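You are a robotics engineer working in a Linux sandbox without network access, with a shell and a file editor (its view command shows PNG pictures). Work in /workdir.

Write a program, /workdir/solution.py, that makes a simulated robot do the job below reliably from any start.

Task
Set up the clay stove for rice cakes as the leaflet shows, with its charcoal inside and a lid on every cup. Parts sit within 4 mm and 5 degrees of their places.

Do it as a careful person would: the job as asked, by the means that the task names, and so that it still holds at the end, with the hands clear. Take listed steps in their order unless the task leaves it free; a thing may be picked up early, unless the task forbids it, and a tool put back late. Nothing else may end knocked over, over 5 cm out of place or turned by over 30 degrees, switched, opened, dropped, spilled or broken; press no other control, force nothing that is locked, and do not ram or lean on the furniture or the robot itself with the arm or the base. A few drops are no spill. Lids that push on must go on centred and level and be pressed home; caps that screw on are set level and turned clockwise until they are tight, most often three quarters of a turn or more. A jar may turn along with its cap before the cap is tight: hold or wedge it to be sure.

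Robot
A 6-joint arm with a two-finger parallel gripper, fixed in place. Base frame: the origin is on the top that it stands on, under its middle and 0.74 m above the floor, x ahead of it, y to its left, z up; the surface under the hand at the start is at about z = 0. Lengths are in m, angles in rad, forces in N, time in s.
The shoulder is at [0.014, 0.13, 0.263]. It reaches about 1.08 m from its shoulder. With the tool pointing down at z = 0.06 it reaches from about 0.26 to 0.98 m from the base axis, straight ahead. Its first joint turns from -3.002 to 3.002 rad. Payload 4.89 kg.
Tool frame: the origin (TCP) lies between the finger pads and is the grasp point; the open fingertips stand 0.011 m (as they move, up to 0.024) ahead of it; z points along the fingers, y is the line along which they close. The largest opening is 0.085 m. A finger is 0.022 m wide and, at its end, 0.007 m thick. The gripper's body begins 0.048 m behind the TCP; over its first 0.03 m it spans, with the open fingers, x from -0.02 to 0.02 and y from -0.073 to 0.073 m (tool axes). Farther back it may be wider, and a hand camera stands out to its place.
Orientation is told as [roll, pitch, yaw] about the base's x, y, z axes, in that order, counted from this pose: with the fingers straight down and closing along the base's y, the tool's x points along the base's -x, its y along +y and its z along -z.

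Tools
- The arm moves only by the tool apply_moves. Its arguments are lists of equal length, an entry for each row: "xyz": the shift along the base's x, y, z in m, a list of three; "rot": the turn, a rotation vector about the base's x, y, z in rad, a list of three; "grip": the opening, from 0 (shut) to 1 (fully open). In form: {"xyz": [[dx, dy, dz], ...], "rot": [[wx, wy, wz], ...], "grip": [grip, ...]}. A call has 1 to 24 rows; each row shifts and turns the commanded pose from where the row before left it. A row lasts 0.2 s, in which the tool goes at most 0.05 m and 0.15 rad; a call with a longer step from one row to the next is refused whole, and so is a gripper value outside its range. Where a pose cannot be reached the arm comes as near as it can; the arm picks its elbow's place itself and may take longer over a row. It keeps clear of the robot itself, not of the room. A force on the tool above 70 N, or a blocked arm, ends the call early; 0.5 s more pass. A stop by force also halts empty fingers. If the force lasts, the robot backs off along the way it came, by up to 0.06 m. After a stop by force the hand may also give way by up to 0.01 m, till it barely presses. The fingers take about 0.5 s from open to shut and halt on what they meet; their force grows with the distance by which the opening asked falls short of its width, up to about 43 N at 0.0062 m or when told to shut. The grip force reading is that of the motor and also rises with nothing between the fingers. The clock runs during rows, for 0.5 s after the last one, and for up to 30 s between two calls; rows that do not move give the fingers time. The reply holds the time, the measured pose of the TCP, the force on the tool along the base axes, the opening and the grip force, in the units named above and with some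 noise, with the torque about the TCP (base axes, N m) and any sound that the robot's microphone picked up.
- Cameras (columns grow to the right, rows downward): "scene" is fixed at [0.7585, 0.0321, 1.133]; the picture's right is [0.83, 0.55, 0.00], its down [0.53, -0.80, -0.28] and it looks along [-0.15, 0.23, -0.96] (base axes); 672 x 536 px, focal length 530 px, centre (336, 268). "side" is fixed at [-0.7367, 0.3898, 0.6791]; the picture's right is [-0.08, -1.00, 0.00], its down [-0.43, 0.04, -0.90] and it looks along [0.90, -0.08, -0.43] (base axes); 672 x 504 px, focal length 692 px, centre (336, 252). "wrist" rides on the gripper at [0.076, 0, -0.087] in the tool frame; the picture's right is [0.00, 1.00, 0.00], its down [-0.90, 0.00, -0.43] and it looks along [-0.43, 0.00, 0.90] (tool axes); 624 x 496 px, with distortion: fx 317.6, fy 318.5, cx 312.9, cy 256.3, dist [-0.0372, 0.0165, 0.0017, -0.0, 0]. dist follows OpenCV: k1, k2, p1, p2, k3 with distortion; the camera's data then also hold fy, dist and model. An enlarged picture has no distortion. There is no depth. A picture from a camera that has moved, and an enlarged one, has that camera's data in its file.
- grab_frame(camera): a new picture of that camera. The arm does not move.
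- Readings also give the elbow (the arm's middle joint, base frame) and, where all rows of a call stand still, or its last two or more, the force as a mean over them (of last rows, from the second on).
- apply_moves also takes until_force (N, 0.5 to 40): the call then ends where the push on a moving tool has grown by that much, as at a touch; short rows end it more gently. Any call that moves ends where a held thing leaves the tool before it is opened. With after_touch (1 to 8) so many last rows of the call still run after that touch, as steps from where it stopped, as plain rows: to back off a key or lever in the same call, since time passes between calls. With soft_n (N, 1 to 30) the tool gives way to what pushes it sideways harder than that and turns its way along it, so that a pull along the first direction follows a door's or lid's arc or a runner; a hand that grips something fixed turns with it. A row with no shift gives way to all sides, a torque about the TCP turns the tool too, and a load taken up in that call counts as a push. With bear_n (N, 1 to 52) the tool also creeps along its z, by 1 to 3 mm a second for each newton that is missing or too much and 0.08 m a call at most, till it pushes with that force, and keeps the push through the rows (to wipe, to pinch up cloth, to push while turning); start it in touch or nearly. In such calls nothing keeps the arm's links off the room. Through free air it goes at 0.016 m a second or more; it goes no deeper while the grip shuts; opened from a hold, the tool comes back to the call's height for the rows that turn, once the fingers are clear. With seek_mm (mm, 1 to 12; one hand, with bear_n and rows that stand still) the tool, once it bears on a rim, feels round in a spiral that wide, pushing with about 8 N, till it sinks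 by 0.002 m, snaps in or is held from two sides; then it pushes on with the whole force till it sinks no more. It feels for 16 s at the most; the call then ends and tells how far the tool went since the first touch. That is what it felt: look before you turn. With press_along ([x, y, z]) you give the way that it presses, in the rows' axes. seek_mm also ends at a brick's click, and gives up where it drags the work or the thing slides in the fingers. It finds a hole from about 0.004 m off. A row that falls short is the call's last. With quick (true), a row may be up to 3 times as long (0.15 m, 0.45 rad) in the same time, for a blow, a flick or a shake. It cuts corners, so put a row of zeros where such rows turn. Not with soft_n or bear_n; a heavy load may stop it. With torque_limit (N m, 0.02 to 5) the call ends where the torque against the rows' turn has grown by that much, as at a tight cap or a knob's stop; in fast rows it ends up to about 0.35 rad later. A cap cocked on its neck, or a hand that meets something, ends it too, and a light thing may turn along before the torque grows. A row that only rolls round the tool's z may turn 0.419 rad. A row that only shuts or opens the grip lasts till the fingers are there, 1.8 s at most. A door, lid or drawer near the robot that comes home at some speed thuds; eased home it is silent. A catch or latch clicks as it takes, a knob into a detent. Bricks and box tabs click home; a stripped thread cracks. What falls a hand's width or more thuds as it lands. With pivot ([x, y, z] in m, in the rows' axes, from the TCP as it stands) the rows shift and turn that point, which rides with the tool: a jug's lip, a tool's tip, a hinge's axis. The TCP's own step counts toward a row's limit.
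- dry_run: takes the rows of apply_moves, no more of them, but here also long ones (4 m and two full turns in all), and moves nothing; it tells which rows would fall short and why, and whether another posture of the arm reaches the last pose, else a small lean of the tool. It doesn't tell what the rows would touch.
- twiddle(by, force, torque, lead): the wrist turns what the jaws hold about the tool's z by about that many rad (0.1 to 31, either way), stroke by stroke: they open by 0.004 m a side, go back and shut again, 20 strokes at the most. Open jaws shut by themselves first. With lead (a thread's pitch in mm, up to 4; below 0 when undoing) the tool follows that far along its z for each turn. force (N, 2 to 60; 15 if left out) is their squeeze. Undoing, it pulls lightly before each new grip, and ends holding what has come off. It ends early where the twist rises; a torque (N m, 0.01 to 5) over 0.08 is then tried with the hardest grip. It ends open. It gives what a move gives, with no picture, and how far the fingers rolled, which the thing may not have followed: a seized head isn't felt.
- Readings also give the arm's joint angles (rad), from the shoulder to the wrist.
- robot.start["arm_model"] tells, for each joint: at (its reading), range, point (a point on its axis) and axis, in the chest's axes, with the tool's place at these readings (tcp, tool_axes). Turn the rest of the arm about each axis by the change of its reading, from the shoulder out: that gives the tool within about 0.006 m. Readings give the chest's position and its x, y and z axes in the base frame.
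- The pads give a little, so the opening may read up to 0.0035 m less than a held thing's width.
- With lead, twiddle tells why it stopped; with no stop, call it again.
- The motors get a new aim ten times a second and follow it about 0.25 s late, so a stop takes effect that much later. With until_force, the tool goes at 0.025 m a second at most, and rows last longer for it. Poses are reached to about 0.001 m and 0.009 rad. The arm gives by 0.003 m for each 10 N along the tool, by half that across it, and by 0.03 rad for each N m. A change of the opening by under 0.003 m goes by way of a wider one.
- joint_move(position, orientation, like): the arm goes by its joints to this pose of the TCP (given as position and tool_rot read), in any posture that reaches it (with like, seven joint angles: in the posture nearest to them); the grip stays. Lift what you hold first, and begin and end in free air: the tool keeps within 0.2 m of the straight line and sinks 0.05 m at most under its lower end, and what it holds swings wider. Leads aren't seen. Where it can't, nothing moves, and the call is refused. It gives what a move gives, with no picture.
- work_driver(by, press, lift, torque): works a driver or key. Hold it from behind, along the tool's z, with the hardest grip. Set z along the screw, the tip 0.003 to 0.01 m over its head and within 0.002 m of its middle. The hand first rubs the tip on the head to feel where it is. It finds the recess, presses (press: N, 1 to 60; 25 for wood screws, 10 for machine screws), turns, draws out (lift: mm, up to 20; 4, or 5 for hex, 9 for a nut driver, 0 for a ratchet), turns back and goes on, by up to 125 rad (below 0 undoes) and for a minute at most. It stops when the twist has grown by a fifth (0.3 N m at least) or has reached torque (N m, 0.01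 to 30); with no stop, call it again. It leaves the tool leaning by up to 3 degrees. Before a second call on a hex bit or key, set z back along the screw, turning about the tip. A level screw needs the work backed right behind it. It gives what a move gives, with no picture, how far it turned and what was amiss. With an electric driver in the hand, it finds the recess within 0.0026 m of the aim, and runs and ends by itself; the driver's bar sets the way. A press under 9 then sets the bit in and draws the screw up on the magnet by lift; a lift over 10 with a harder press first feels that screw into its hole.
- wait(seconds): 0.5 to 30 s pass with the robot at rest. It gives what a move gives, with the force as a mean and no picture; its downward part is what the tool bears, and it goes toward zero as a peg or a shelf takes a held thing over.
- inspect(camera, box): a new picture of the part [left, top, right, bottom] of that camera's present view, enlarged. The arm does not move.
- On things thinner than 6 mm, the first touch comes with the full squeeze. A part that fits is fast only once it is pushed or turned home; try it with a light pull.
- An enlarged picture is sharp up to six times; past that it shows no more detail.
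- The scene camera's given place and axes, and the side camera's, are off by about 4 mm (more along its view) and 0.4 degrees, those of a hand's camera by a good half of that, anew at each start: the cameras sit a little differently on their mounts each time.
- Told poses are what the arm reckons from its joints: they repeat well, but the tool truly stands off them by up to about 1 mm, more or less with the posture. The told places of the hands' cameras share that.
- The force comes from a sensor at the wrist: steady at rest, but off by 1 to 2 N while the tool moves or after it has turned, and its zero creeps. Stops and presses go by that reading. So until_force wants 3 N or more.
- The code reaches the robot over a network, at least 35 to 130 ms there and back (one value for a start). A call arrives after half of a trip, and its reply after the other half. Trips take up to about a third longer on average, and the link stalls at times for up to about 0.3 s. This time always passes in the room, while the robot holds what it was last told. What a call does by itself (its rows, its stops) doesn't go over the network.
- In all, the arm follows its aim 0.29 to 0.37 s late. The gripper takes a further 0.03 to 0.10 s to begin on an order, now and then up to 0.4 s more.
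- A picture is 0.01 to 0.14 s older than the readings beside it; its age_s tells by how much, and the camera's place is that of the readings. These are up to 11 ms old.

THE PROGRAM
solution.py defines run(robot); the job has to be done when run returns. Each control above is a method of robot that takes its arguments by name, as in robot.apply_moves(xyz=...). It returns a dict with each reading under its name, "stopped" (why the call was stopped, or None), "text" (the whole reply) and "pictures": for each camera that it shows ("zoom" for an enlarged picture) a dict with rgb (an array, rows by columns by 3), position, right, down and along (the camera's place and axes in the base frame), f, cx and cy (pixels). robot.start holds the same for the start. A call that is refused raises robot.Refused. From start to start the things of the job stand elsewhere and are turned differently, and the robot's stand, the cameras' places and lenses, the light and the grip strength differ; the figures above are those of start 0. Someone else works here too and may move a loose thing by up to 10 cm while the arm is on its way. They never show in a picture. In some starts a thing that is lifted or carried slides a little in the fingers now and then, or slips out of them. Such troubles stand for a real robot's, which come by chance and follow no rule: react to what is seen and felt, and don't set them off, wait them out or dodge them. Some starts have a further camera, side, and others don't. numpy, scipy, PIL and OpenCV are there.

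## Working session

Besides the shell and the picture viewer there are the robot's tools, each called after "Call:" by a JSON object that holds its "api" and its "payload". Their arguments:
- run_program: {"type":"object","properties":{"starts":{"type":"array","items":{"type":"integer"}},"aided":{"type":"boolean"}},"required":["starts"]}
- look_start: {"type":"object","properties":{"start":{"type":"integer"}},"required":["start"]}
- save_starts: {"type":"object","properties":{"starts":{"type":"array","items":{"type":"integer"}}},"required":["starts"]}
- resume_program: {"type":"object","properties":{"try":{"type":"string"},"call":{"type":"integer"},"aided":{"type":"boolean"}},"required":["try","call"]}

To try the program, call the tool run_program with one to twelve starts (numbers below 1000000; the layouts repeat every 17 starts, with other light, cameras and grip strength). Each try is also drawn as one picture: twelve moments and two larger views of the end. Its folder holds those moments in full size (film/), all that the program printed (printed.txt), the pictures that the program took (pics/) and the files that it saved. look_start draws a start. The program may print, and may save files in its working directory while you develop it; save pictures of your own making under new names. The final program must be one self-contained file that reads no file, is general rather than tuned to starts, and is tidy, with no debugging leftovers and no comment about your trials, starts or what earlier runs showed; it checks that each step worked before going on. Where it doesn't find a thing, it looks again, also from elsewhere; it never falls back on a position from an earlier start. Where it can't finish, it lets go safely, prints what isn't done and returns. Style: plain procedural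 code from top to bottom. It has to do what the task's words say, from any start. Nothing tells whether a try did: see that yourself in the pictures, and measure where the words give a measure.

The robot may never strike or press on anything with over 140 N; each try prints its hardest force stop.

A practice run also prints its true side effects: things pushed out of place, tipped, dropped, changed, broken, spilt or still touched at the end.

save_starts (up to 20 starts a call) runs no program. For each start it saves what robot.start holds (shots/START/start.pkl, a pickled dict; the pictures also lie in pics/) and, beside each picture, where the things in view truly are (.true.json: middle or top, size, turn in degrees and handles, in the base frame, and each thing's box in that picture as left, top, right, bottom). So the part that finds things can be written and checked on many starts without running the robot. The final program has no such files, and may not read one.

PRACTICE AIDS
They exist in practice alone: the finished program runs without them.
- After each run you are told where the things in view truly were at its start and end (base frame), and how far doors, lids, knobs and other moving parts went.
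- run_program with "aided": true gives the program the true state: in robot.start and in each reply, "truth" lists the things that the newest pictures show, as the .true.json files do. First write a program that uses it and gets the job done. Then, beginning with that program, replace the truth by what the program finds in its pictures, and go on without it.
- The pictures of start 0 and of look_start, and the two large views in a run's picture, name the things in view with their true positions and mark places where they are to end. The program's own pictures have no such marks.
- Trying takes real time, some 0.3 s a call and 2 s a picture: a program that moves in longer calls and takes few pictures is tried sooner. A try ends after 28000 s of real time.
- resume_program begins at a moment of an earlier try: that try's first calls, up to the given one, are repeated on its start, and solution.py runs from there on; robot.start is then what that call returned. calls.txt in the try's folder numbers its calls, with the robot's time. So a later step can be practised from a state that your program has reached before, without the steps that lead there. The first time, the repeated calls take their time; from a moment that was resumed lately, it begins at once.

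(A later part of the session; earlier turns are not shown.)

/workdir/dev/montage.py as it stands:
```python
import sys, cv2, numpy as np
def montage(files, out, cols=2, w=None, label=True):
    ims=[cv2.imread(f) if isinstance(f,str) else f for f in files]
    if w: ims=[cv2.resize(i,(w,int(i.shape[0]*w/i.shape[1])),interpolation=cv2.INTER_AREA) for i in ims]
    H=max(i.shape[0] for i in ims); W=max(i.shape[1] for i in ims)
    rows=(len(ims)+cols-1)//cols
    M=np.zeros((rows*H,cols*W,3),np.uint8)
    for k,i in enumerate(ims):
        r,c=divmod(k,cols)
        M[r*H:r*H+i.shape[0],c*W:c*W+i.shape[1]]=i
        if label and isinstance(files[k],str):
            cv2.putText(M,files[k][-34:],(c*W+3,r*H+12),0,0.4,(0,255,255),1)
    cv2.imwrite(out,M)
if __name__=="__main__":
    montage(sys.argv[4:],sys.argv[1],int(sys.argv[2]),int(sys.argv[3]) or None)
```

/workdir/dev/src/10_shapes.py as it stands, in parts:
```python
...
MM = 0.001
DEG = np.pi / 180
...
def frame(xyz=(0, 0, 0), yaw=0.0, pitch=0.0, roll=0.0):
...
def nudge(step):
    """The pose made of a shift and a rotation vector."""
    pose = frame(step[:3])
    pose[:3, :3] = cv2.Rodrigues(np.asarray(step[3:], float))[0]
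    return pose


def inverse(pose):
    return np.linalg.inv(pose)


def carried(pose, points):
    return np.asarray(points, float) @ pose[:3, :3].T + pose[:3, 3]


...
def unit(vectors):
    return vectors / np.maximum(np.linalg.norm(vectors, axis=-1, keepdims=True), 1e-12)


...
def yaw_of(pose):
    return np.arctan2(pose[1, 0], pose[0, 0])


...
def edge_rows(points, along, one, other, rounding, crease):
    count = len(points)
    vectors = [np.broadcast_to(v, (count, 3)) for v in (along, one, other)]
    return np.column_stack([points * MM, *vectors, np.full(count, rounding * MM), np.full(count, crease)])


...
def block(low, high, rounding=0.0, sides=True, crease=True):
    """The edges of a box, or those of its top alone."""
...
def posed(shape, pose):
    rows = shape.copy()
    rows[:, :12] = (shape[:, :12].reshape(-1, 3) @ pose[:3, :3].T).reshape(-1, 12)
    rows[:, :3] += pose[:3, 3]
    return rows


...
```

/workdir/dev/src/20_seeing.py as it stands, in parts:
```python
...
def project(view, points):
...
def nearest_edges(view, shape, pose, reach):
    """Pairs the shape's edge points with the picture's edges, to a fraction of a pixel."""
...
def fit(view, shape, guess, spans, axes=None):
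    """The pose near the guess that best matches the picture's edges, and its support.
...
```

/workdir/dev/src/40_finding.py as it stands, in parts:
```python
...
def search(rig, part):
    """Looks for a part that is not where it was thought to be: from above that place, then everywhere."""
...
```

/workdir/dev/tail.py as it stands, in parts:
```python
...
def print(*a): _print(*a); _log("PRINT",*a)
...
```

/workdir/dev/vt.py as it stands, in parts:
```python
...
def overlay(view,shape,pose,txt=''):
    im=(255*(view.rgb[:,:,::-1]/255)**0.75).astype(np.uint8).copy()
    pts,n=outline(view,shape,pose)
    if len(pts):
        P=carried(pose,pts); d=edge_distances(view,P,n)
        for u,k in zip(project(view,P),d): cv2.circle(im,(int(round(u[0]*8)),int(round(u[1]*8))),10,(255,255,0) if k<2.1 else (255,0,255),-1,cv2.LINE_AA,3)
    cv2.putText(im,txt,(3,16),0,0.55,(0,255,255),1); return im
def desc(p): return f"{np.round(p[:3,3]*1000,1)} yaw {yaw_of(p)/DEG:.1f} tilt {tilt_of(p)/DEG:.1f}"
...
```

Call:
{"api": "run_program", "payload": {"starts": [1,2,3,4,6,9]}}

```text
start 1: the program ran to its end; ended at 426 s after 309 calls; force stops 0; side effects: none; picture: runs/009_start1/film.png
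truly, at the start (base frame, m): clay stove middle [0.525, 0.294, 0.07], turned 1.0 degrees; fire grate middle [0.088, 0.225, 0.012], turned -19.0 degrees; charcoal briquette middle [0.262, 0.19, 0.023], turned -22.0 degrees; cup plate middle [0.22, 0.385, 0.006], turned 14.0 degrees; clay cup middle [0.705, 0.155, 0.012], turned 8.0 degrees; clay lid middle [0.72, 0.373, 0.016], turned -2.0 degrees; clay cup middle [0.803, 0.096, 0.012], turned 47.0 degrees; clay lid middle [0.81, 0.375, 0.016], turned 25.0 degrees; clay cup middle [0.934, 0.144, 0.012], turned 82.0 degrees; clay lid middle [0.9, 0.375, 0.016], turned 50.0 degrees; clay cup middle [0.699, 0.276, 0.012], turned 114.0 degrees; clay lid middle [0.718, 0.465, 0.016], turned 80.0 degrees; clay cup middle [0.798, 0.283, 0.012], turned 165.0 degrees; clay lid middle [0.805, 0.462, 0.016], turned 99.0 degrees; clay cup middle [0.908, 0.261, 0.012], turned -158.0 degrees; clay lid middle [0.912, 0.544, 0.016], turned 99.0 degrees
truly, at the end (base frame, m): clay stove middle [0.525, 0.294, 0.07], turned 1.0 degrees; fire grate middle [0.526, 0.309, 0.062], turned -29.0 degrees; charcoal briquette middle [0.526, 0.309, 0.083], turned -22.0 degrees; cup plate middle [0.526, 0.309, 0.131], turned 1.0 degrees; clay cup middle [0.525, 0.31, 0.134], turned 8.0 degrees; clay lid middle [0.526, 0.311, 0.156], turned -1.0 degrees; clay cup middle [0.595, 0.289, 0.134], turned 48.0 degrees; clay lid middle [0.595, 0.288, 0.156], turned 25.0 degrees; clay cup middle [0.482, 0.367, 0.134], turned 73.0 degrees; clay lid middle [0.483, 0.367, 0.156], turned 51.0 degrees; clay cup middle [0.527, 0.237, 0.134], turned 115.0 degrees; clay lid middle [0.528, 0.238, 0.156], turned 79.0 degrees; clay cup middle [0.567, 0.368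, 0.134], turned 165.0 degrees; clay lid middle [0.567, 0.368, 0.156], turned 99.0 degrees; clay cup middle [0.457, 0.285, 0.134], turned -158.0 degrees; clay lid middle [0.457, 0.285, 0.156], turned 98.0 degrees

start 2: the program ran to its end; ended at 453 s after 299 calls; force stops 0; side effects: none; picture: runs/009_start2/film.png
truly, at the start (base frame, m): clay stove middle [0.542, 0.261, 0.07], turned -3.0 degrees; fire grate middle [0.129, 0.207, 0.012], turned -4.0 degrees; charcoal briquette middle [0.267, 0.204, 0.023], turned 1.0 degrees; cup plate middle [0.263, 0.365, 0.006], turned 2.0 degrees; clay cup middle [0.72, 0.195, 0.012], turned 0.0 degrees; clay lid middle [0.724, 0.373, 0.016], turned 2.0 degrees; clay cup middle [0.807, 0.09, 0.012], turned 41.0 degrees; clay lid middle [0.81, 0.375, 0.016], turned 25.0 degrees; clay cup middle [0.941, 0.19, 0.012], turned 56.0 degrees; clay lid middle [0.9, 0.375, 0.016], turned 50.0 degrees; clay cup middle [0.72, 0.285, 0.012], turned 120.0 degrees; clay lid middle [0.705, 0.465, 0.016], turned 68.0 degrees; clay cup middle [0.81, 0.285, 0.012], turned 160.0 degrees; clay lid middle [0.798, 0.468, 0.016], turned 81.0 degrees; clay cup middle [0.797, 0.189, 0.012], turned -173.0 degrees; clay lid middle [0.838, 0.555, 0.016], turned 96.0 degrees
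truly, at the end (base frame, m): clay stove middle [0.542, 0.261, 0.07], turned -3.0 degrees; fire grate middle [0.544, 0.275, 0.062], turned -3.0 degrees; charcoal briquette middle [0.544, 0.276, 0.083], turned 2.0 degrees; cup plate middle [0.544, 0.275, 0.131], turned -3.0 degrees; clay cup middle [0.544, 0.276, 0.134], turned 0.0 degrees; clay lid middle [0.545, 0.276, 0.156], turned 1.0 degrees; clay cup middle [0.611, 0.249, 0.134], turned 40.0 degrees; clay lid middle [0.611, 0.248, 0.156], turned 24.0 degrees; clay cup middle [0.475, 0.258, 0.134], turned 56.0 degrees; clay lid middle [0.506, 0.337, 0.156], turned 50.0 degrees; clay cup middle [0.54, 0.204, 0.134], turned 120.0 degrees; clay lid middle [0.54, 0.204, 0.156], turned 69.0 degrees; clay cup middle [0.506, 0.337, 0.134], turned 130.0 degrees; clay lid middle [0.591, 0.332, 0.156], turned 83.0 degrees; clay cup middle [0.591, 0.331, 0.134], turned -173.0 degrees; clay lid middle [0.476, 0.258, 0.156], turned 96.0 degrees

start 3: the program ran to its end; ended at 452 s after 320 calls; force stops 0; side effects: none; picture: runs/009_start3/film.png
truly, at the start (base frame, m): clay stove middle [0.524, 0.349, 0.07], turned 0.0 degrees; fire grate middle [0.126, 0.225, 0.012], turned -33.0 degrees; charcoal briquette middle [0.329, 0.158, 0.023], turned -36.0 degrees; cup plate middle [0.235, 0.38, 0.006], turned 11.0 degrees; clay cup middle [0.709, 0.173, 0.012], turned -8.0 degrees; clay lid middle [0.708, 0.377, 0.016], turned -3.0 degrees; clay cup middle [0.805, 0.18, 0.012], turned 50.0 degrees; clay lid middle [0.81, 0.375, 0.016], turned 25.0 degrees; clay cup middle [0.951, 0.193, 0.012], turned 60.0 degrees; clay lid middle [0.9, 0.375, 0.016], turned 50.0 degrees; clay cup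 middle [0.697, 0.268, 0.012], turned 117.0 degrees; clay lid middle [0.699, 0.468, 0.016], turned 75.0 degrees; clay cup middle [0.802, 0.282, 0.012], turned 161.0 degrees; clay lid middle [0.81, 0.49, 0.016], turned 95.0 degrees; clay cup middle [0.923, 0.285, 0.012], turned -171.0 degrees; clay lid middle [0.921, 0.491, 0.016], turned 146.0 degrees
truly, at the end (base frame, m): clay stove middle [0.524, 0.349, 0.07], turned 0.0 degrees; fire grate middle [0.524, 0.364, 0.062], turned -29.0 degrees; charcoal briquette middle [0.525, 0.364, 0.083], turned -36.0 degrees; cup plate middle [0.524, 0.365, 0.131], turned 0.0 degrees; clay cup middle [0.524, 0.365, 0.134], turned -8.0 degrees; clay lid middle [0.525, 0.365, 0.156], turned -3.0 degrees; clay cup middle [0.593, 0.343, 0.134], turned 51.0 degrees; clay lid middle [0.593, 0.344, 0.156], turned 25.0 degrees; clay cup middle [0.456, 0.343, 0.134], turned 60.0 degrees; clay lid middle [0.483, 0.424, 0.156], turned 50.0 degrees; clay cup middle [0.524, 0.293, 0.134], turned 138.0 degrees; clay lid middle [0.525, 0.293, 0.156], turned 76.0 degrees; clay cup middle [0.566, 0.424, 0.134], turned 161.0 degrees; clay lid middle [0.567, 0.424, 0.156], turned 95.0 degrees; clay cup middle [0.482, 0.423, 0.134], turned 169.0 degrees; clay lid middle [0.457, 0.342, 0.156], turned 146.0 degrees
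Trying the grate again: the fingers met something on their way to the grate

start 4: the program ran to its end; ended at 446 s after 319 calls; force stops 0; side effects: none; picture: runs/009_start4/film.png
truly, at the start (base frame, m): clay stove middle [0.531, 0.333, 0.07], turned -2.0 degrees; fire grate middle [0.101, 0.215, 0.012], turned -11.0 degrees; charcoal briquette middle [0.34, 0.138, 0.023], turned -8.0 degrees; cup plate middle [0.252, 0.363, 0.006], turned 4.0 degrees; clay cup middle [0.629, 0.084, 0.012], turned 21.0 degrees; clay lid middle [0.72, 0.375, 0.016], turned 0.0 degrees; clay cup middle [0.73, 0.123, 0.012], turned 17.0 degrees; clay lid middle [0.81, 0.375, 0.016], turned 25.0 degrees; clay cup middle [0.873, 0.173, 0.012], turned 96.0 degrees; clay lid middle [0.9, 0.375, 0.016], turned 50.0 degrees; clay cup middle [0.715, 0.225, 0.012], turned 110.0 degrees; clay lid middle [0.715, 0.469, 0.016], turned 75.0 degrees; clay cup middle [0.809, 0.279, 0.012], turned 155.0 degrees; clay lid middle [0.81, 0.465, 0.016], turned 100.0 degrees; clay cup middle [0.928, 0.288, 0.012], turned 171.0 degrees; clay lid middle [0.837, 0.575, 0.016], turned 122.0 degrees
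truly, at the end (base frame, m): clay stove middle [0.531, 0.333, 0.07], turned -2.0 degrees; charcoal briquette middle [0.532, 0.348, 0.083], turned -8.0 degrees; cup plate middle [0.532, 0.348, 0.131], turned -3.0 degrees; clay cup middle [0.532, 0.349, 0.134], turned 21.0 degrees; clay lid middle [0.532, 0.349, 0.156], turned 0.0 degrees; clay cup middle [0.529, 0.277, 0.134], turned 47.0 degrees; clay lid middle [0.599, 0.323, 0.156], turned 25.0 degrees; clay cup middle [0.492, 0.409, 0.134], turned 76.0 degrees; clay lid middle [0.493, 0.41, 0.156], turned 50.0 degrees; clay cup middle [0.599, 0.323, 0.134], turned 110.0 degrees; clay lid middle [0.53, 0.277, 0.156], turned 75.0 degrees; clay cup middle [0.577, 0.405, 0.134], turned 155.0 degrees; clay lid middle [0.577, 0.405, 0.156], turned 100.0 degrees; clay cup middle [0.463, 0.329, 0.134], turned 171.0 degrees; clay lid middle [0.464, 0.33, 0.156], turned 122.0 degrees; air shutter middle [0.527, 0.215, 0.045], turned -2.0 degrees

start 6: the program ran to its end; ended at 498 s after 320 calls; force stops 0; side effects: none; picture: runs/009_start6/film.png
truly, at the start (base frame, m): clay stove middle [0.518, 0.329, 0.07], turned 0.0 degrees; fire grate middle [0.207, 0.082, 0.012], turned 5.0 degrees; charcoal briquette middle [0.239, 0.19, 0.023], turned 0.0 degrees; cup plate middle [0.215, 0.385, 0.006], turned 12.0 degrees; clay cup middle [0.664, 0.086, 0.012], turned 2.0 degrees; clay lid middle [0.709, 0.378, 0.016], turned 7.0 degrees; clay cup middle [0.759, 0.125, 0.012], turned 64.0 degrees; clay lid middle [0.811, 0.376, 0.016], turned 14.0 degrees; clay cup middle [0.901, 0.112, 0.012], turned 85.0 degrees; clay lid middle [0.9, 0.375, 0.016], turned 50.0 degrees; clay cup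 middle [0.702, 0.214, 0.012], turned 94.0 degrees; clay lid middle [0.726, 0.463, 0.016], turned 82.0 degrees; clay cup middle [0.793, 0.269, 0.012], turned 167.0 degrees; clay lid middle [0.813, 0.468, 0.016], turned 96.0 degrees; clay cup middle [0.901, 0.246, 0.012], turned -133.0 degrees; clay lid middle [0.884, 0.577, 0.016], turned 139.0 degrees
truly, at the end (base frame, m): clay stove middle [0.518, 0.329, 0.07], turned 0.0 degrees; fire grate middle [0.518, 0.345, 0.062], turned 0.0 degrees; charcoal briquette middle [0.518, 0.345, 0.083], turned 1.0 degrees; cup plate middle [0.518, 0.345, 0.131], turned 1.0 degrees; clay cup middle [0.519, 0.345, 0.134], turned 2.0 degrees; clay lid middle [0.519, 0.345, 0.156], turned 7.0 degrees; clay cup middle [0.587, 0.324, 0.134], turned 64.0 degrees; clay lid middle [0.587, 0.324, 0.156], turned 15.0 degrees; clay cup middle [0.475, 0.403, 0.134], turned 75.0 degrees; clay lid middle [0.476, 0.403, 0.156], turned 50.0 degrees; clay cup middle [0.519, 0.273, 0.134], turned 114.0 degrees; clay lid middle [0.519, 0.274, 0.156], turned 82.0 degrees; clay cup middle [0.559, 0.404, 0.134], turned 167.0 degrees; clay lid middle [0.56, 0.405, 0.156], turned 96.0 degrees; clay cup middle [0.45, 0.322, 0.134], turned -133.0 degrees; clay lid middle [0.451, 0.323, 0.156], turned 139.0 degrees

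start 9: the program ran to its end; ended at 502 s after 352 calls; force stops 0; side effects: none; picture: runs/009_start9/film.png
truly, at the start (base frame, m): clay stove middle [0.54, 0.287, 0.07], turned -4.0 degrees; fire grate middle [0.109, 0.187, 0.012], turned 6.0 degrees; charcoal briquette middle [0.308, 0.084, 0.023], turned 3.0 degrees; cup plate middle [0.231, 0.375, 0.006], turned 7.0 degrees; clay cup middle [0.647, 0.091, 0.012], turned -17.0 degrees; clay lid middle [0.72, 0.375, 0.016], turned 0.0 degrees; clay cup middle [0.78, 0.193, 0.012], turned 45.0 degrees; clay lid middle [0.8, 0.37, 0.016], turned 2.0 degrees; clay cup middle [0.79, 0.083, 0.012], turned 52.0 degrees; clay lid middle [0.9, 0.375, 0.016], turned 50.0 degrees; clay cup middle [0.72, 0.285, 0.012], turned 120.0 degrees; clay lid middle [0.72, 0.463, 0.016], turned 81.0 degrees; clay cup middle [0.81, 0.285, 0.012], turned 160.0 degrees; clay lid middle [0.809, 0.452, 0.016], turned 98.0 degrees; clay cup middle [0.929, 0.253, 0.012], turned 178.0 degrees; clay lid middle [0.932, 0.507, 0.016], turned 108.0 degrees
truly, at the end (base frame, m): clay stove middle [0.54, 0.287, 0.07], turned -4.0 degrees; fire grate middle [0.541, 0.302, 0.062], turned -4.0 degrees; charcoal briquette middle [0.54, 0.302, 0.083], turned 4.0 degrees; cup plate middle [0.542, 0.303, 0.131], turned -4.0 degrees; clay cup middle [0.542, 0.303, 0.134], turned -17.0 degrees; clay lid middle [0.542, 0.303, 0.156], turned 0.0 degrees; clay cup middle [0.587, 0.359, 0.134], turned 45.0 degrees; clay lid middle [0.609, 0.276, 0.156], turned 2.0 degrees; clay cup middle [0.608, 0.276, 0.134], turned 52.0 degrees; clay lid middle [0.503, 0.364, 0.156], turned 50.0 degrees; clay cup middle [0.537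, 0.23, 0.134], turned 119.0 degrees; clay lid middle [0.537, 0.231, 0.156], turned 88.0 degrees; clay cup middle [0.503, 0.364, 0.134], turned -170.0 degrees; clay lid middle [0.588, 0.359, 0.156], turned 98.0 degrees; clay cup middle [0.472, 0.285, 0.134], turned 178.0 degrees; clay lid middle [0.472, 0.286, 0.156], turned 108.0 degrees
```

```bash
cd /workdir && cat > dev/digest.py <<'EOF'
import sys,re,collections,numpy as np
for folder in sys.argv[1:]:
    L=open(folder+'/log.txt').read().splitlines(); print('==',folder,L[-1][:14])
    S=collections.defaultdict(list); last=''
    for l in L:
        m=re.search(r'fit (\w+) (\w+) s=([\d.]+) .* tilt ([\d.]+) d=(\[.*\])',l)
        show=False
        if m:
            s=float(m[3]); d=np.array(eval(m[5])); S[m[1][:5]+':'+m[2]].append(s)
            show=s<0.6 or (m[1]=='check_load' and (abs(d).max()>1.5 or float(m[4])>2)) or (m[1]=='measure' and abs(d).max()>9) or (m[1]=='seated' and (abs(d).max()>1.7 or float(m[4])>1.5))
        if re.search('PRINT|!!|NOT|MOVED|Error|File',l): show=True
        if 'lower' in l and 'load' in l and last=='lower': show=True
        if 'lower True' in l and 'load' not in l: show=True
        if 'lower False' in l and 'load' in l: show=True
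        if 'lower' in l and 'load' in l: last='lower'
        elif 'SEATED' in l or 'TOOK' in l: last=''
        if show: print(l[:260])
    print('  min support',{k:min(v) for k,v in S.items() if min(v)<0.75})
EOF
python3 dev/digest.py runs/009*
```

```text
== runs/009_start1 [308 424.0] SE
[102 149.1]   fit seated DOOR_IN_SLOT s=0.77 [528.8, 177.1, 12.2] yaw 1.5 tilt 1.6 d=[0.6, 1.7, -0.8]
  min support {'check:LID': 0.61}
== runs/009_start2 [298 451.1] SE
[92 147.1]   fit check_load DOOR s=0.84 [536.3, 142.5, 65.1] yaw -4.1 tilt 1.4 d=[0.2, -0.3, -5.6]
  min support {'seate:DOOR_IN_SLOT': 0.69, 'check:LID': 0.64}
== runs/009_start3 [319 450.2] SE
[50 79.6]   lower True [126.3, 228.6, 39.9] ypr [77.1, 17.1, 0.2]  F[0.8, 0.5, 1.0] T[0.0, 0.06, -0.03] gap 0.0723 ff 0.4
[50 79.6] PRINT Trying the grate again: the fingers met something on their way to the grate
[109 162.8]   lower False [524.6, 227.1, 83.6] ypr [90.7, -8.7, -0.1] load at [524.8, 231.0, 11.5] yaw 0.7 tilt 0.3 F[-0.1, 0.2, 2.2] T[0.01, 0.04, 0.01] gap 0.0299 ff 34.8
[112 165.4]   fit seated DOOR_IN_SLOT s=0.82 [524.4, 232.5, 12.2] yaw 0.6 tilt 1.1 d=[-0.5, 2.1, -0.8]
  min support {'check:LID': 0.68}
== runs/009_start4 [318 444.2] SE
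[79 121.8]   fit measure DOOR_IN_HOLDER s=0.92 [459.9, 87.3, 8.0] yaw 19.9 tilt 0.0 d=[-11.1, 10.3, 0.0]
[89 139.3]   fit check_load DOOR s=0.84 [527.7, 212.7, 71.0] yaw -1.7 tilt 3.1 d=[1.1, -0.8, 0.0]
[95 148.4]   lower True [525.3, 209.8, 124.4] ypr [87.5, -8.0, -0.5] load at [526.3, 213.2, 51.8] yaw -2.0 tilt 0.4 F[-0.1, -0.8, 0.5] T[0.09, 0.01, 0.01] gap 0.03 ff 38.5
[99 156.0]   lower True [526.8, 211.4, 84.0] ypr [87.5, -8.2, 0.0] load at [527.2, 215.0, 11.5] yaw -2.0 tilt 0.1 F[0.2, -0.1, 0.2] T[0.01, 0.04, 0.02] gap 0.03 ff 38.2
[102 158.6]   fit seated DOOR_IN_SLOT s=0.84 [527.2, 216.2, 12.0] yaw -2.0 tilt 1.1 d=[0.7, 2.3, -1.0]
  min support {'measu:STOVE_RIM': 0.74, 'check:LID': 0.63}
== runs/009_start6 [319 495.5] SE
[112 183.4]   lower False [519.6, 207.9, 84.2] ypr [90.8, -8.3, 0.1] load at [519.5, 211.1, 11.5] yaw 0.8 tilt 0.2 F[0.2, 0.2, 2.1] T[0.0, 0.07, 0.01] gap 0.03 ff 23.1
[115 186.2]   fit seated DOOR_IN_SLOT s=0.82 [519.5, 212.8, 12.3] yaw 0.7 tilt 1.1 d=[0.0, 1.9, -0.7]
  min support {'measu:DOOR_IN_HOLDER': 0.74, 'check:LID': 0.6}
== runs/009_start9 [351 499.6] SE
[119 186.4]   fit seated DOOR_IN_SLOT s=0.83 [533.3, 169.7, 11.8] yaw -3.3 tilt 1.1 d=[0.3, 2.0, -1.2]
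[267 383.0]   fit measure LID s=0.12 [663.5, 462.3, 0.0] yaw 0.0 tilt 0.0 d=[-20.5, 1.3, 0.0]
  min support {'measu:LID': 0.12, 'check:LID': 0.64}
```

```bash
cd /workdir && grep -E '^\[(4[0-9]|5[0-9]|6[0-9]) ' runs/009_start3/log.txt | cut -c1-200; echo; grep -E '^\[(7[0-9]|8[0-9]|9[0-9]|10[0-3]) ' runs/009_start4/log.txt | cut -c1-200; echo;  grep -E '^\[(2[678][0-9]) ' runs/009_start9/log.txt | cut -c1-200; python3 - <<'EOF'
import pickle
c=pickle.load(open('runs/009_start3/calls.pkl','rb'))
for i in (48,49): print(c[i][0],c[i][2]['text'])
c=pickle.load(open('runs/009_start4/calls.pkl','rb'))
for i in range(85,99): print(i+1,c[i][0],c[i][2].get('stopped'),c[i][2].get('position'),c[i][2].get('ft_force'),c[i][2].get('finger_force'))
EOF
```

```text
[40 69.5]   fit measure_stove STOVE_RIM s=0.83 [523.9, 364.6, 0.0] yaw 0.6 tilt 0.0 d=[-0.4, 0.3, 0.0]
[44 73.6]   fit measure GRATE s=1.00 [125.6, 224.6, 0.0] yaw -2.7 tilt 0.0 d=[-0.4, -2.4, 0.0]
[48 75.6]   fit measure GRATE s=1.00 [125.4, 224.8, 0.0] yaw -2.8 tilt 0.0 d=[-0.2, 0.2, 0.0]
[50 79.6]   lower True [126.3, 228.6, 39.9] ypr [77.1, 17.1, 0.2]  F[0.8, 0.5, 1.0] T[0.0, 0.06, -0.03] gap 0.0723 ff 0.4
[50 79.6] PRINT Trying the grate again: the fingers met something on their way to the grate
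[55 82.2]   fit measure GRATE s=1.00 [81.6, 261.1, 0.0] yaw -2.4 tilt 0.0 d=[0.6, 1.1, 0.0]
[59 84.4]   fit measure GRATE s=1.00 [81.7, 261.4, 0.0] yaw -2.3 tilt 0.0 d=[0.1, 0.4, 0.0]
[61 89.0]   lower False [81.8, 264.9, 32.0] ypr [87.5, 11.9, -0.2]  F[-0.2, -0.6, 0.2] T[0.07, -0.02, 0.0] gap 0.072 ff 0.0
[62 90.2] TOOK grate [81.7, 264.4, 32.3] ypr [87.6, 12.0, -0.1] F[-0.6, 0.2, -0.3] T[-0.02, -0.08, 0.01] gap 0.0577 ff 34.9
[67 98.4]   fit check_load GRATE s=1.00 [524.3, 364.8, 75.8] yaw 0.3 tilt 0.2 d=[0.1, 0.0, 0.4]
[67 98.4]   held [3.1, -0.2, -31.7] yaw -90.1 tilt 11.8 F[-0.3, -0.5, -2.4] T[0.08, -0.04, 0.0] gap 0.0577 ff 34.2
[69 102.5]   lower True [523.9, 367.8, 81.8] ypr [91.0, 11.8, -0.1] load at [524.2, 364.3, 50.1] yaw 0.8 tilt 0.1 F[-0.2, -0.2, -2.4] T[0.03, -0.04, 0.01] gap 0.0572 ff 35.2

[70 111.3]   lower True [531.6, 347.6, 102.0] ypr [30.0, 0.1, -0.1] load at [531.5, 347.1, 59.6] yaw 0.0 tilt 0.3 F[0.6, -0.6, 0.5] T[0.08, 0.07, -0.01] gap 0.0436 ff 38.4
[73 113.9]   fit seated CHARCOAL s=0.88 [531.8, 347.3, 59.7] yaw -2.2 tilt 0.0 d=[0.7, 0.0, 0.2]
[73 113.9] SEATED charcoal [0.7, 0.0, 0.2] yaw 0.0 tilt 0.0
[75 117.4]   fit measure_mouth STOVE_MOUTH s=0.94 [531.4, 347.9, 0.0] yaw -2.1 tilt 0.0 d=[-0.5, 0.1, 0.0]
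[79 121.8]   fit measure DOOR_IN_HOLDER s=0.92 [459.9, 87.3, 8.0] yaw 19.9 tilt 0.0 d=[-11.1, 10.3, 0.0]
[83 128.5]   fit measure DOOR_IN_HOLDER s=0.86 [459.5, 88.2, 8.0] yaw 19.4 tilt 0.0 d=[-0.4, 0.8, 0.0]
[85 133.3]   lower False [460.8, 86.3, 79.8] ypr [109.3, -6.8, 0.0]  F[0.3, 0.5, -0.2] T[-0.08, 0.04, 0.0] gap 0.0436 ff 0.0
[86 135.3] TOOK door [460.0, 86.4, 79.8] ypr [109.3, -7.0, 0.0] F[-0.1, 0.5, 2.6] T[-0.06, 0.07, -0.01] gap 0.03 ff 38.7
[89 139.3]   fit check_load DOOR s=0.84 [527.7, 212.7, 71.0] yaw -1.7 tilt 3.1 d=[1.1, -0.8, 0.0]
[89 139.3]   held [-7.1, -0.4, -71.5] yaw -89.7 tilt 10.0 F[0.9, 1.2, -1.1] T[-0.17, 0.11, -0.01] gap 0.03 ff 38.2
[91 144.1]   lower True [526.7, 208.9, 97.1] ypr [87.4, -10.2, 0.4] load at [526.8, 214.6, 25.4] yaw -2.2 tilt 0.3 F[0.0, 0.7, -0.7] T[0.09, -0.04, -0.01] gap 0.03 ff 38.0
[93 145.4]   fit check_load DOOR s=0.82 [526.2, 213.5, 65.1] yaw -1.9 tilt 1.8 d=[-0.1, 0.5, -0.7]
[93 145.4]   held [-6.7, -0.2, -72.3] yaw -89.5 tilt 8.2 F[-0.3, 0.5, -1.5] T[-0.04, -0.05, -0.03] gap 0.03 ff 38.6
[95 148.4]   lower True [525.3, 209.8, 124.4] ypr [87.5, -8.0, -0.5] load at [526.3, 213.2, 51.8] yaw -2.0 tilt 0.4 F[-0.1, -0.8, 0.5] T[0.09, 0.01, 0.01] gap 0.03 ff 38.5
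[97 149.5]   fit check_load DOOR s=0.81 [526.2, 214.0, 64.8] yaw -2.0 tilt 0.1 d=[0.0, -0.0, 0.0]
[97 149.5]   held [-6.7, -0.3, -72.3] yaw -89.5 tilt 8.2 F[-0.1, -1.2, -0.7] T[0.18, -0.03, -0.03] gap 0.03 ff 39.1
[99 156.0]   lower True [526.8, 211.4, 84.0] ypr [87.5, -8.2, 0.0] load at [527.2, 215.0, 11.5] yaw -2.0 tilt 0.1 F[0.2, -0.1, 0.2] T[0.01, 0.04, 0.02] gap 0.03 ff 38.2
[102 158.6]   fit seated DOOR_IN_SLOT s=0.84 [527.2, 216.2, 12.0] yaw -2.0 tilt 1.1 d=[0.7, 2.3, -1.0]
[102 158.6] SEATED door [0.6, 2.4, -1.0] yaw 0.1 tilt 1.1

[260 377.1]   lower True [542.4, 301.8, 180.6] ypr [69.7, -0.3, 0.1] load at [542.5, 302.0, 139.9] yaw -0.4 tilt 0.0 F[-1.4, -0.8, 0.4] T[0.1, -0.21, -0.01] gap 0.0167 ff 31.3
[263 379.7]   fit seated LID s=0.88 [542.5, 302.1, 139.4] yaw -3.6 tilt 0.1 d=[0.5, -0.3, -0.6]
[263 379.7] SEATED lid [0.6, -0.3, -0.6] yaw -0.0 tilt 0.1
[267 383.0]   fit measure LID s=0.12 [663.5, 462.3, 0.0] yaw 0.0 tilt 0.0 d=[-20.5, 1.3, 0.0]
[273 389.6]   fit measure LID s=0.92 [637.7, 463.2, 0.0] yaw 0.0 tilt 0.0 d=[-1.3, -0.8, 0.0]
[277 392.9]   fit measure LID s=0.94 [637.7, 463.2, 0.0] yaw 0.0 tilt 0.0 d=[-0.0, 0.1, 0.0]
[279 397.4]   lower False [638.0, 463.3, 39.9] ypr [10.1, -0.1, 0.0]  F[0.7, -0.7, -0.4] T[0.11, 0.13, -0.03] gap 0.0344 ff 0.1
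[280 398.8] TOOK lid [637.7, 463.3, 39.9] ypr [10.0, 0.0, 0.0] F[0.5, -0.1, 1.5] T[0.02, 0.12, -0.04] gap 0.0163 ff 30.9
[283 404.0]   fit check_load LID s=0.83 [536.5, 229.8, 163.8] yaw -0.0 tilt 0.2 d=[-0.1, 0.2, -0.1]
[283 404.0]   held [-0.3, -0.0, -40.7] yaw -10.1 tilt 0.3 F[0.8, 0.5, -0.7] T[-0.06, 0.13, 0.0] gap 0.0163 ff 30.4
[285 408.1]   lower True [537.0, 230.4, 180.8] ypr [10.1, -0.1, 0.0] load at [536.8, 230.3, 140.1] yaw 0.0 tilt 0.2 F[0.0, 0.0, 0.5] T[-0.01, 0.01, 0.0] gap 0.0163 ff 31.1
[288 410.8]   fit seated LID s=0.96 [536.5, 230.0, 139.7] yaw -3.6 tilt 0.1 d=[-0.6, 0.2, -0.3]
[288 410.8] SEATED lid [-0.6, 0.1, -0.3] yaw -0.0 tilt 0.1
apply_moves clock: 77.5
position: [0.1262, 0.2286, 0.0537]
tool_rot: [0.0, 0.298, 1.346]
ft_force: [-0.7, -2.0, 3.6]
ft_torque: [0.43, -0.19, 0.09]
finger_gap: 0.072
finger_force: 0.0
joint angles: [0.853, 0.141, 0.0, 2.684, 2.56, 1.71, -0.475]
elbow: [0.0941, 0.05, 0.684]
joints allow a turn about the tool's z of: [3.491, -2.443]
chest position: [0.0, 0.0, 0.2629]
chest axes: [[1.0, 0.0, 0.0], [0.0, 1.0, 0.0], [0.0, 0.0, 1.0]]
apply_moves clock: 79.6
position: [0.1263, 0.2286, 0.0399]
tool_rot: [0.003, 0.298, 1.346]
ft_force: [0.8, 0.5, 1.0]
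ft_torque: [0.0, 0.06, -0.03]
finger_gap: 0.0723
finger_force: 0.4
joint angles: [0.85, 0.211, 0.0, 2.691, 2.637, 1.707, -0.478]
elbow: [0.114, 0.0722, 0.6792]
joints allow a turn about the tool's z of: [3.491, -2.443]
chest position: [0.0, 0.0, 0.2629]
chest axes: [[1.0, 0.0, 0.0], [0.0, 1.0, 0.0], [0.0, 0.0, 1.0]]
stopped in row 8: the force on the tool changed by as much as was asked; the commanded pose now lies on the row's line, as far along as the tool got
86 apply_moves None [0.461, 0.0863, 0.0799] [-0.1, 0.5, 2.6] 38.7
87 dry_run None None None None
88 apply_moves None [0.5271, 0.2113, 0.143] [0.9, 1.2, -1.1] 38.2
89 inspect None None None None
90 apply_moves None [0.527, 0.2082, 0.1326] [0.9, 0.7, -1.5] 38.5
91 apply_moves stopped in row 15: the force on the tool changed by as much as was asked; the commanded pose now lies on the row's line, as far along as the tool got [0.5267, 0.2089, 0.0971] [0.0, 0.7, -0.7] 38.0
92 apply_moves None [0.5256, 0.2079, 0.1377] [-0.3, 0.5, -1.5] 38.6
93 inspect None None None None
94 apply_moves None [0.5257, 0.2097, 0.1344] [0.4, 0.6, -0.7] 38.2
95 apply_moves stopped in row 6: the force on the tool changed by as much as was asked; the commanded pose now lies on the row's line, as far along as the tool got [0.5253, 0.2098, 0.1244] [-0.1, -0.8, 0.5] 38.5
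96 apply_moves None [0.526, 0.2103, 0.1373] [-0.1, -1.2, -0.7] 39.1
97 inspect None None None None
98 apply_moves None [0.5265, 0.2112, 0.1339] [-0.8, -0.6, -0.2] 39.0
99 apply_moves stopped in row 22: the force on the tool changed by as much as was asked; the commanded pose now lies on the row's line, as far along as the tool got [0.5268, 0.2114, 0.084] [0.2, -0.1, 0.2] 38.2
```

```bash
cd /workdir && R=runs/009_start4; python3 dev/montage.py /tmp/m.jpg 3 0 $R/f075* $R/f079* $R/f083* $R/f089* $R/f093* $R/f102*
```

```text
(no output)
```

View /tmp/m.jpg

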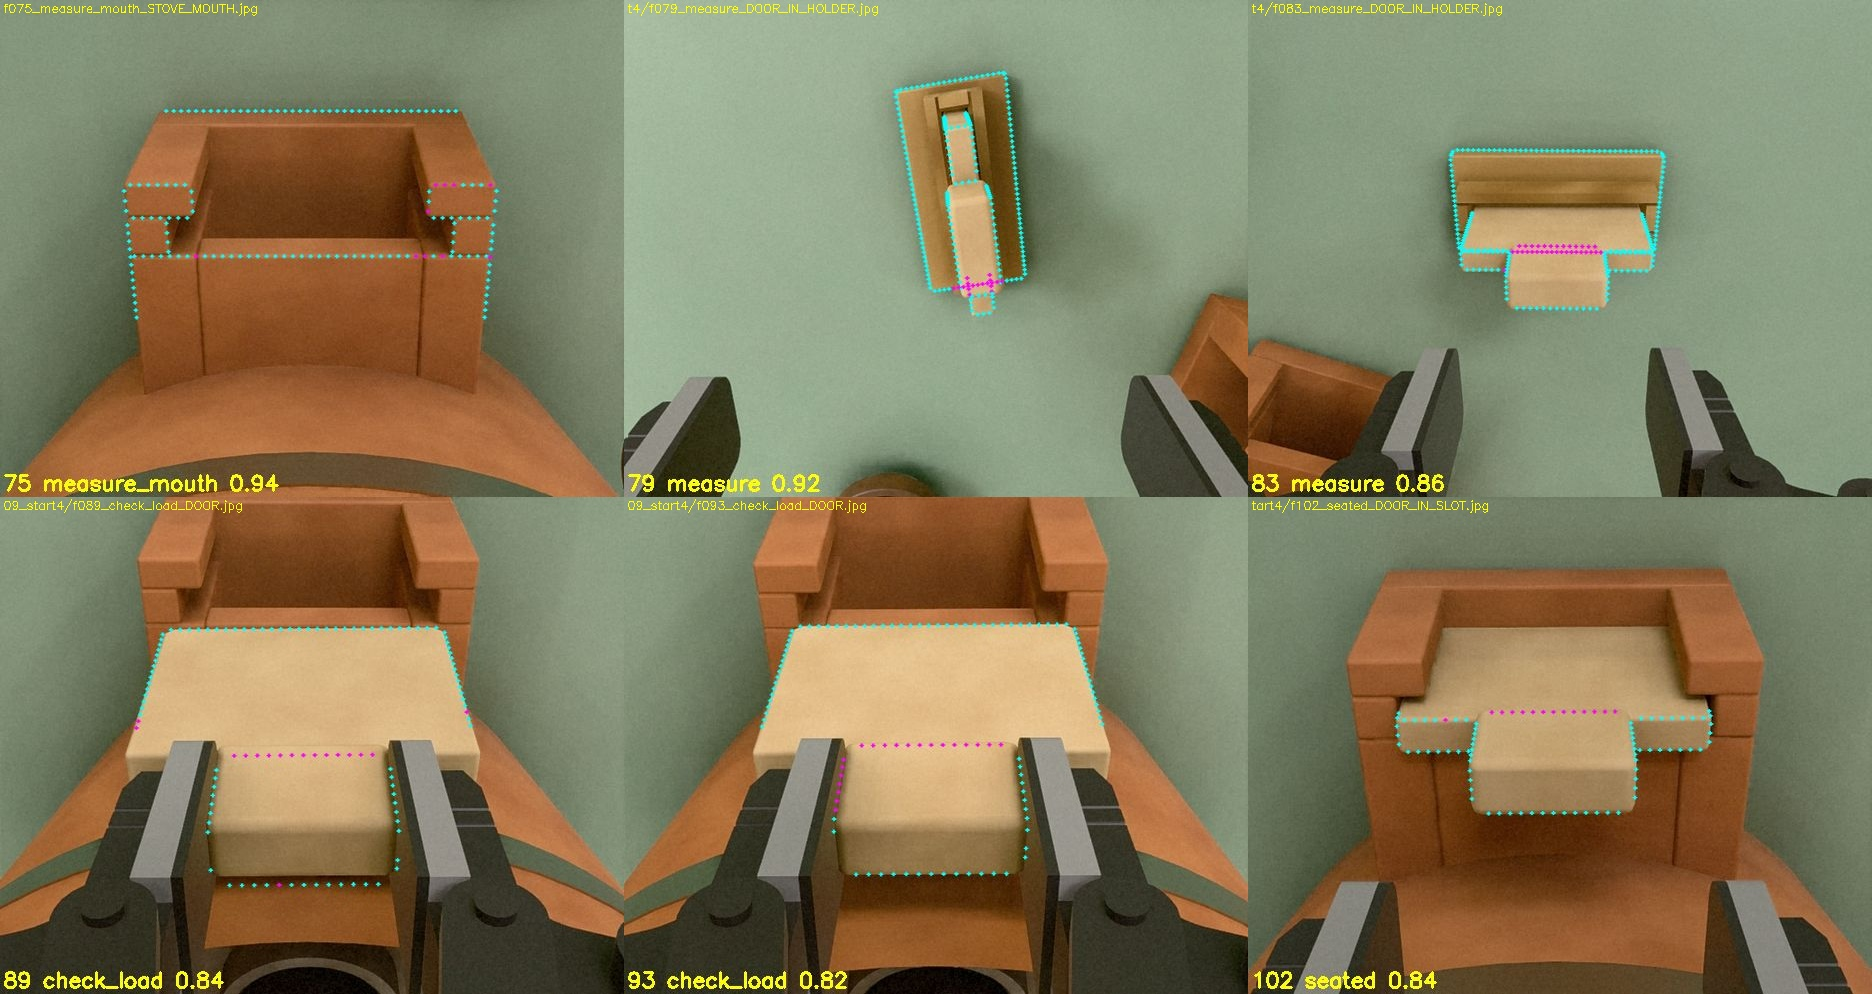

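```bash
cd /workdir/dev && cat >> vt.py <<'EOF'
def load_fits(folder,want=lambda f:True):
    from PIL import Image
    files=sorted((f for f in glob.glob(folder+'/pics/*.png') if '/000_' not in f),key=lambda f:int(f.split('/')[-1].split('_')[0]))
    out=[];cache={}
    for f in pickle.load(open(folder+'/fits.pkl','rb')):
        if not want(f): continue
        n=f['view']['n']
        if n not in cache: cache={n:np.array(Image.open(files[n]).convert('RGB'),np.float32)}
        f['view']=Record(rgb=cache[n],edges=None,colours=None,**f['view']); f['file']=files[n]; f['run']=folder.split('/')[-1]; out.append(f)
    return out
def outline_idx(view,shape,pose):
    rows = posed(shape, pose)
    points, along, one, other = (rows[:, k:k + 3] for k in (0, 3, 6, 9))
    sight = unit(view.camera[:3, 3] - points)
    first, second = (one * sight).sum(1) > 0.03, (other * sight).sum(1) > 0.03
    side = unit(np.cross(along, sight))
    side *= np.sign((side * (one + other)).sum(1))[:, None]
    off=np.where((first != second)[:, None], side, unit(one + other))
    return points + rows[:, 12:13] * off, off
EOF
cat > door1.py <<'EOF'
from vt import *
import vt
def line(start, end, one, other, rounding=0.0, crease=True):
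    start, end = np.array(start, float), np.array(end, float); count=20
    return edge_rows(start + np.outer((np.arange(count) + 0.5) / count, end - start), unit(end - start), one, other, rounding, crease)
vt.line=line
names='w t h r tw tt tz0 tz1 tr ty foot'.split()
p0=np.array([31.2,3.75,44.5,0.7,15,6,44.5,65,2,0,8])
def door(p):
    w,t,h,r,tw,tt,z0,z1,tr,ty,foot=p
    return np.vstack([block((-w,-t,0),(w,t,h),r),block((-tw,ty-tt,z0),(tw,ty+tt,z1),tr,crease=False)])
D=door(p0); keep0=np.ones(len(D),bool); keep0[:240]=(abs(D[:240,0])>16*MM)|(D[:240,2]<40*MM); keep0[240:]=D[240:,2]>47*MM
runs=sorted(glob.glob('/workdir/runs/009*')); obs=[]; H=[]
for ri,run in enumerate(runs):
    F=load_fits(run,lambda f:f['shape'].startswith('DOOR'))
    calls=pickle.load(open(run+'/calls.pkl','rb'))
    best={}
    for f in F:
        if f['call'] not in best or f['s']>best[f['call']]['s']: best[f['call']]=f
    F=list(best.values()); hold=[f for f in F if f['shape']=='DOOR_IN_HOLDER']; H.append(hold[-1]['pose'])
    first=[f for f in F if f['shape']=='DOOR'][:1]
    for f in hold+first+[f for f in F if f['shape']=='DOOR_IN_SLOT']:
        keep=keep0&(D[:,2]>{'DOOR':-1,'DOOR_IN_HOLDER':0.016,'DOOR_IN_SLOT':0.04}[f['shape']])
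        pose=f['pose']
        if f['shape']=='DOOR':
            if 'start2' in run: continue
            v=f['view']; pose=fit(v,D[keep],f['guess']@nudge([0,-.0007,0,-0.02,0,0]),(1e-3,1e-3,5e-4,.005,.005,.005))[0]
        pts,n,px=nearest_edges(f['view'],D[keep],pose,3)
        allp,off=outline_idx(f['view'],D,pose); idx=np.linalg.norm(carried(pose,pts)[:,None]-allp,axis=2).argmin(1)
        obs.append(dict(run=ri,f=f,idx=idx,off=off[idx],n=n,px=px,pose=pose))
nr=len(runs)
def poses(x,o):
    q=x[len(p0)+11*o['run']:][:11]; k=o['f']['shape']
    dh=nudge([q[0]*MM,q[1]*MM,(x[10]-8)*MM,q[2]*DEG,0,q[3]*DEG])
    if k=='DOOR_IN_HOLDER': return H[o['run']]@dh
    if k=='DOOR': return o['f']['guess']@dh@nudge([q[4]*MM,0,0,0,q[5]*DEG,q[6]*DEG])
    return frame((*o['pose'][:2,3],x[-1]*MM),yaw_of(o['pose']))@nudge([q[7]*MM,q[8]*MM,0,q[9]*DEG,0,q[10]*DEG])
def res(x,split=False):
    S=door(x[:len(p0)]); R=[]
    for o in obs:
        P=carried(poses(x,o),S[o['idx'],:3])+S[o['idx'],12:13]*o['off']
        R.append(((project(o['f']['view'],P)-o['px'])*o['n']).sum(1))
    if split: return R
    q=x[len(p0):-1].reshape(-1,11)
    return np.concatenate(R+[0.5*(x[:len(p0)]-p0),q[:,[2,9]].ravel()*5,q.ravel()*0.1])
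x=np.concatenate([p0,np.zeros(11*nr),[12]])
x=least_squares(res,x,loss='soft_l1').x; x=least_squares(res,x,loss='cauchy',f_scale=0.5).x
print(dict(zip(names,np.round(x,2))),x[-1]); print(x[len(p0):-1].reshape(-1,11))
for o,r in zip(obs,res(x,True)): print(o['f']['run'],o['f']['shape'],len(r),np.median(abs(r)).round(2), desc(inverse(o['f']['guess'])@poses(x,o)) if 'SLOT' in o['f']['shape'] else '')
EOF
python3 door1.py
```

```text
{'w': np.float64(30.82), 't': np.float64(3.48), 'h': np.float64(45.9), 'r': np.float64(0.36), 'tw': np.float64(14.92), 'tt': np.float64(6.06), 'tz0': np.float64(44.42), 'tz1': np.float64(66.56), 'tr': np.float64(2.74), 'ty': np.float64(-0.43), 'foot': np.float64(7.92)} 12.24918111981469
[[-0.04 -0.95 -0.84 -0.18 -0.76  0.15  0.76 -0.09 -1.45  0.64  0.  ]
 [ 0.02 -2.07 -1.36  0.44  0.    0.    0.   -0.15 -1.33 -0.03  0.08]
 [-0.02 -0.68 -0.4  -0.1  -0.14  0.36  0.26  0.04 -1.52  0.07  0.01]
 [-0.02 -0.69 -0.21  0.53  1.05  0.3   0.01  0.08 -1.54  0.15 -0.09]
 [-0.05 -0.54 -0.25 -0.03  0.27  0.13  0.13  0.04 -1.46  0.04 -0.03]
 [-0.02 -0.6  -0.36 -0.3   0.12  0.29  0.32  0.01 -1.47  0.35 -0.  ]]
009_start1 DOOR_IN_HOLDER 174 0.51 
009_start1 DOOR_IN_HOLDER 184 0.17 
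009_start1 DOOR 126 0.28 
009_start1 DOOR_IN_SLOT 162 0.2 [ 0.5  0.2 -0.8] yaw 0.1 tilt 0.6
009_start2 DOOR_IN_HOLDER 159 0.44 
009_start2 DOOR_IN_HOLDER 182 0.34 
009_start2 DOOR_IN_SLOT 162 0.24 [ 0.7  0.4 -0.8] yaw 0.1 tilt 0.0
009_start3 DOOR_IN_HOLDER 178 0.35 
009_start3 DOOR_IN_HOLDER 184 0.2 
009_start3 DOOR 127 0.17 
009_start3 DOOR_IN_SLOT 162 0.17 [-0.4  0.6 -0.8] yaw 0.1 tilt 0.1
009_start4 DOOR_IN_HOLDER 181 0.35 
009_start4 DOOR_IN_HOLDER 184 0.2 
009_start4 DOOR 122 0.16 
009_start4 DOOR_IN_SLOT 161 0.13 [ 0.7  0.8 -0.8] yaw 0.0 tilt 0.1
009_start6 DOOR_IN_HOLDER 163 0.4 
009_start6 DOOR_IN_HOLDER 183 0.25 
009_start6 DOOR 129 0.19 
009_start6 DOOR_IN_SLOT 162 0.17 [ 0.1  0.4 -0.8] yaw 0.1 tilt 0.0
009_start9 DOOR_IN_HOLDER 169 0.31 
009_start9 DOOR_IN_HOLDER 184 0.18 
009_start9 DOOR 128 0.17 
009_start9 DOOR_IN_SLOT 161 0.2 [ 0.2  0.5 -0.8] yaw 0.1 tilt 0.3
```

```bash
cd /workdir && grep -l "shutter" -r shots runs --include=*.json | head -3; cd dev && cat >> door1.py <<'EOF'
for it in range(3):
    D=door(x[:len(p0)])
    for o in obs:
        f=o['f']; keep=keep0&(D[:,2]>{'DOOR':-1,'DOOR_IN_HOLDER':0.02,'DOOR_IN_SLOT':0.04}[f['shape']]); pose=poses(x,o)
        pts,n,px=nearest_edges(f['view'],D[keep],pose,3)
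        allp,off=outline_idx(f['view'],D,pose); idx=np.linalg.norm(carried(pose,pts)[:,None]-allp,axis=2).argmin(1)
        o.update(idx=idx,off=off[idx],n=n,px=px)
    p0=x[:len(p0)].copy()
    x=least_squares(lambda x:np.append(res(x),[x[9]*3]*100),x,loss='cauchy',f_scale=0.5).x
    print({k:float(v) for k,v in zip(names,np.round(x,2))},x[-1])
print(x[len(p0):-1].reshape(-1,11))
for o,r in zip(obs,res(x,True)): print(o['f']['run'],o['f']['shape'],len(r),np.median(abs(r)).round(2), desc(inverse(o['f']['guess'])@poses(x,o)) if 'SLOT' in o['f']['shape'] else '')
ims=[]
for o in obs[:2]+obs[4:6]+obs[7:9]:
    im=overlay(o['f']['view'],D[keep0],poses(x,o)); c=project(o['f']['view'],carried(poses(x,o),(0,0,0.035))).astype(int)
    ims.append(cv2.resize(cv2.getRectSubPix(im,(300,300),(float(c[0]),float(c[1]))),None,fx=2,fy=2))
cv2.imwrite('/tmp/m.jpg',np.vstack([np.hstack(ims[0::2]),np.hstack(ims[1::2])]))
EOF
python3 door1.py | tail -32
```

```text
{'w': 30.72, 't': 3.31, 'h': 46.11, 'r': -0.1, 'tw': 14.92, 'tt': 6.04, 'tz0': 45.0, 'tz1': 66.66, 'tr': 2.64, 'ty': -0.1, 'foot': 7.75} 12.116508146984687
{'w': 30.68, 't': 3.28, 'h': 46.05, 'r': -0.26, 'tw': 14.92, 'tt': 6.04, 'tz0': 45.02, 'tz1': 66.55, 'tr': 2.62, 'ty': -0.1, 'foot': 7.85} 12.21501299734879
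{'w': 30.69, 't': 3.3, 'h': 46.05, 'r': -0.21, 'tw': 14.92, 'tt': 6.03, 'tz0': 45.06, 'tz1': 66.55, 'tr': 2.6, 'ty': -0.11, 'foot': 7.85} 12.221729851965867
[[-0.06 -0.85 -0.56 -0.25 -0.74  0.16  0.81 -0.09 -1.15  1.22  0.02]
 [ 0.03 -1.22 -0.28  1.03 -0.    0.   -0.   -0.15 -1.18  0.4   0.11]
 [-0.01 -0.57  0.01 -0.36 -0.16  0.38  0.55  0.04 -1.16  0.71  0.  ]
 [ 0.01 -0.59  0.18  0.34  1.    0.32  0.21  0.08 -1.15  0.82 -0.04]
 [-0.05 -0.44  0.1  -0.05  0.27  0.13  0.15  0.04 -1.09  0.7  -0.01]
 [-0.03 -0.5  -0.   -0.34  0.13  0.29  0.37  0.   -1.12  0.97  0.  ]]
009_start1 DOOR_IN_HOLDER 168 0.41 
009_start1 DOOR_IN_HOLDER 180 0.19 
009_start1 DOOR 126 0.32 
009_start1 DOOR_IN_SLOT 164 0.18 [ 0.5  0.5 -0.8] yaw 0.1 tilt 1.2
009_start2 DOOR_IN_HOLDER 153 0.38 
009_start2 DOOR_IN_HOLDER 180 0.27 
009_start2 DOOR_IN_SLOT 164 0.23 [ 0.7  0.6 -0.8] yaw 0.1 tilt 0.4
009_start3 DOOR_IN_HOLDER 173 0.44 
009_start3 DOOR_IN_HOLDER 180 0.17 
009_start3 DOOR 125 0.21 
009_start3 DOOR_IN_SLOT 164 0.15 [-0.4  0.9 -0.8] yaw 0.1 tilt 0.7
009_start4 DOOR_IN_HOLDER 173 0.43 
009_start4 DOOR_IN_HOLDER 180 0.2 
009_start4 DOOR 122 0.17 
009_start4 DOOR_IN_SLOT 164 0.1 [ 0.7  1.2 -0.8] yaw 0.1 tilt 0.8
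009_start6 DOOR_IN_HOLDER 159 0.49 
009_start6 DOOR_IN_HOLDER 180 0.23 
009_start6 DOOR 133 0.17 
009_start6 DOOR_IN_SLOT 164 0.16 [ 0.1  0.8 -0.8] yaw 0.1 tilt 0.7
009_start9 DOOR_IN_HOLDER 161 0.38 
009_start9 DOOR_IN_HOLDER 180 0.19 
009_start9 DOOR 125 0.12 
009_start9 DOOR_IN_SLOT 164 0.17 [ 0.2  0.8 -0.8] yaw 0.1 tilt 1.0
```

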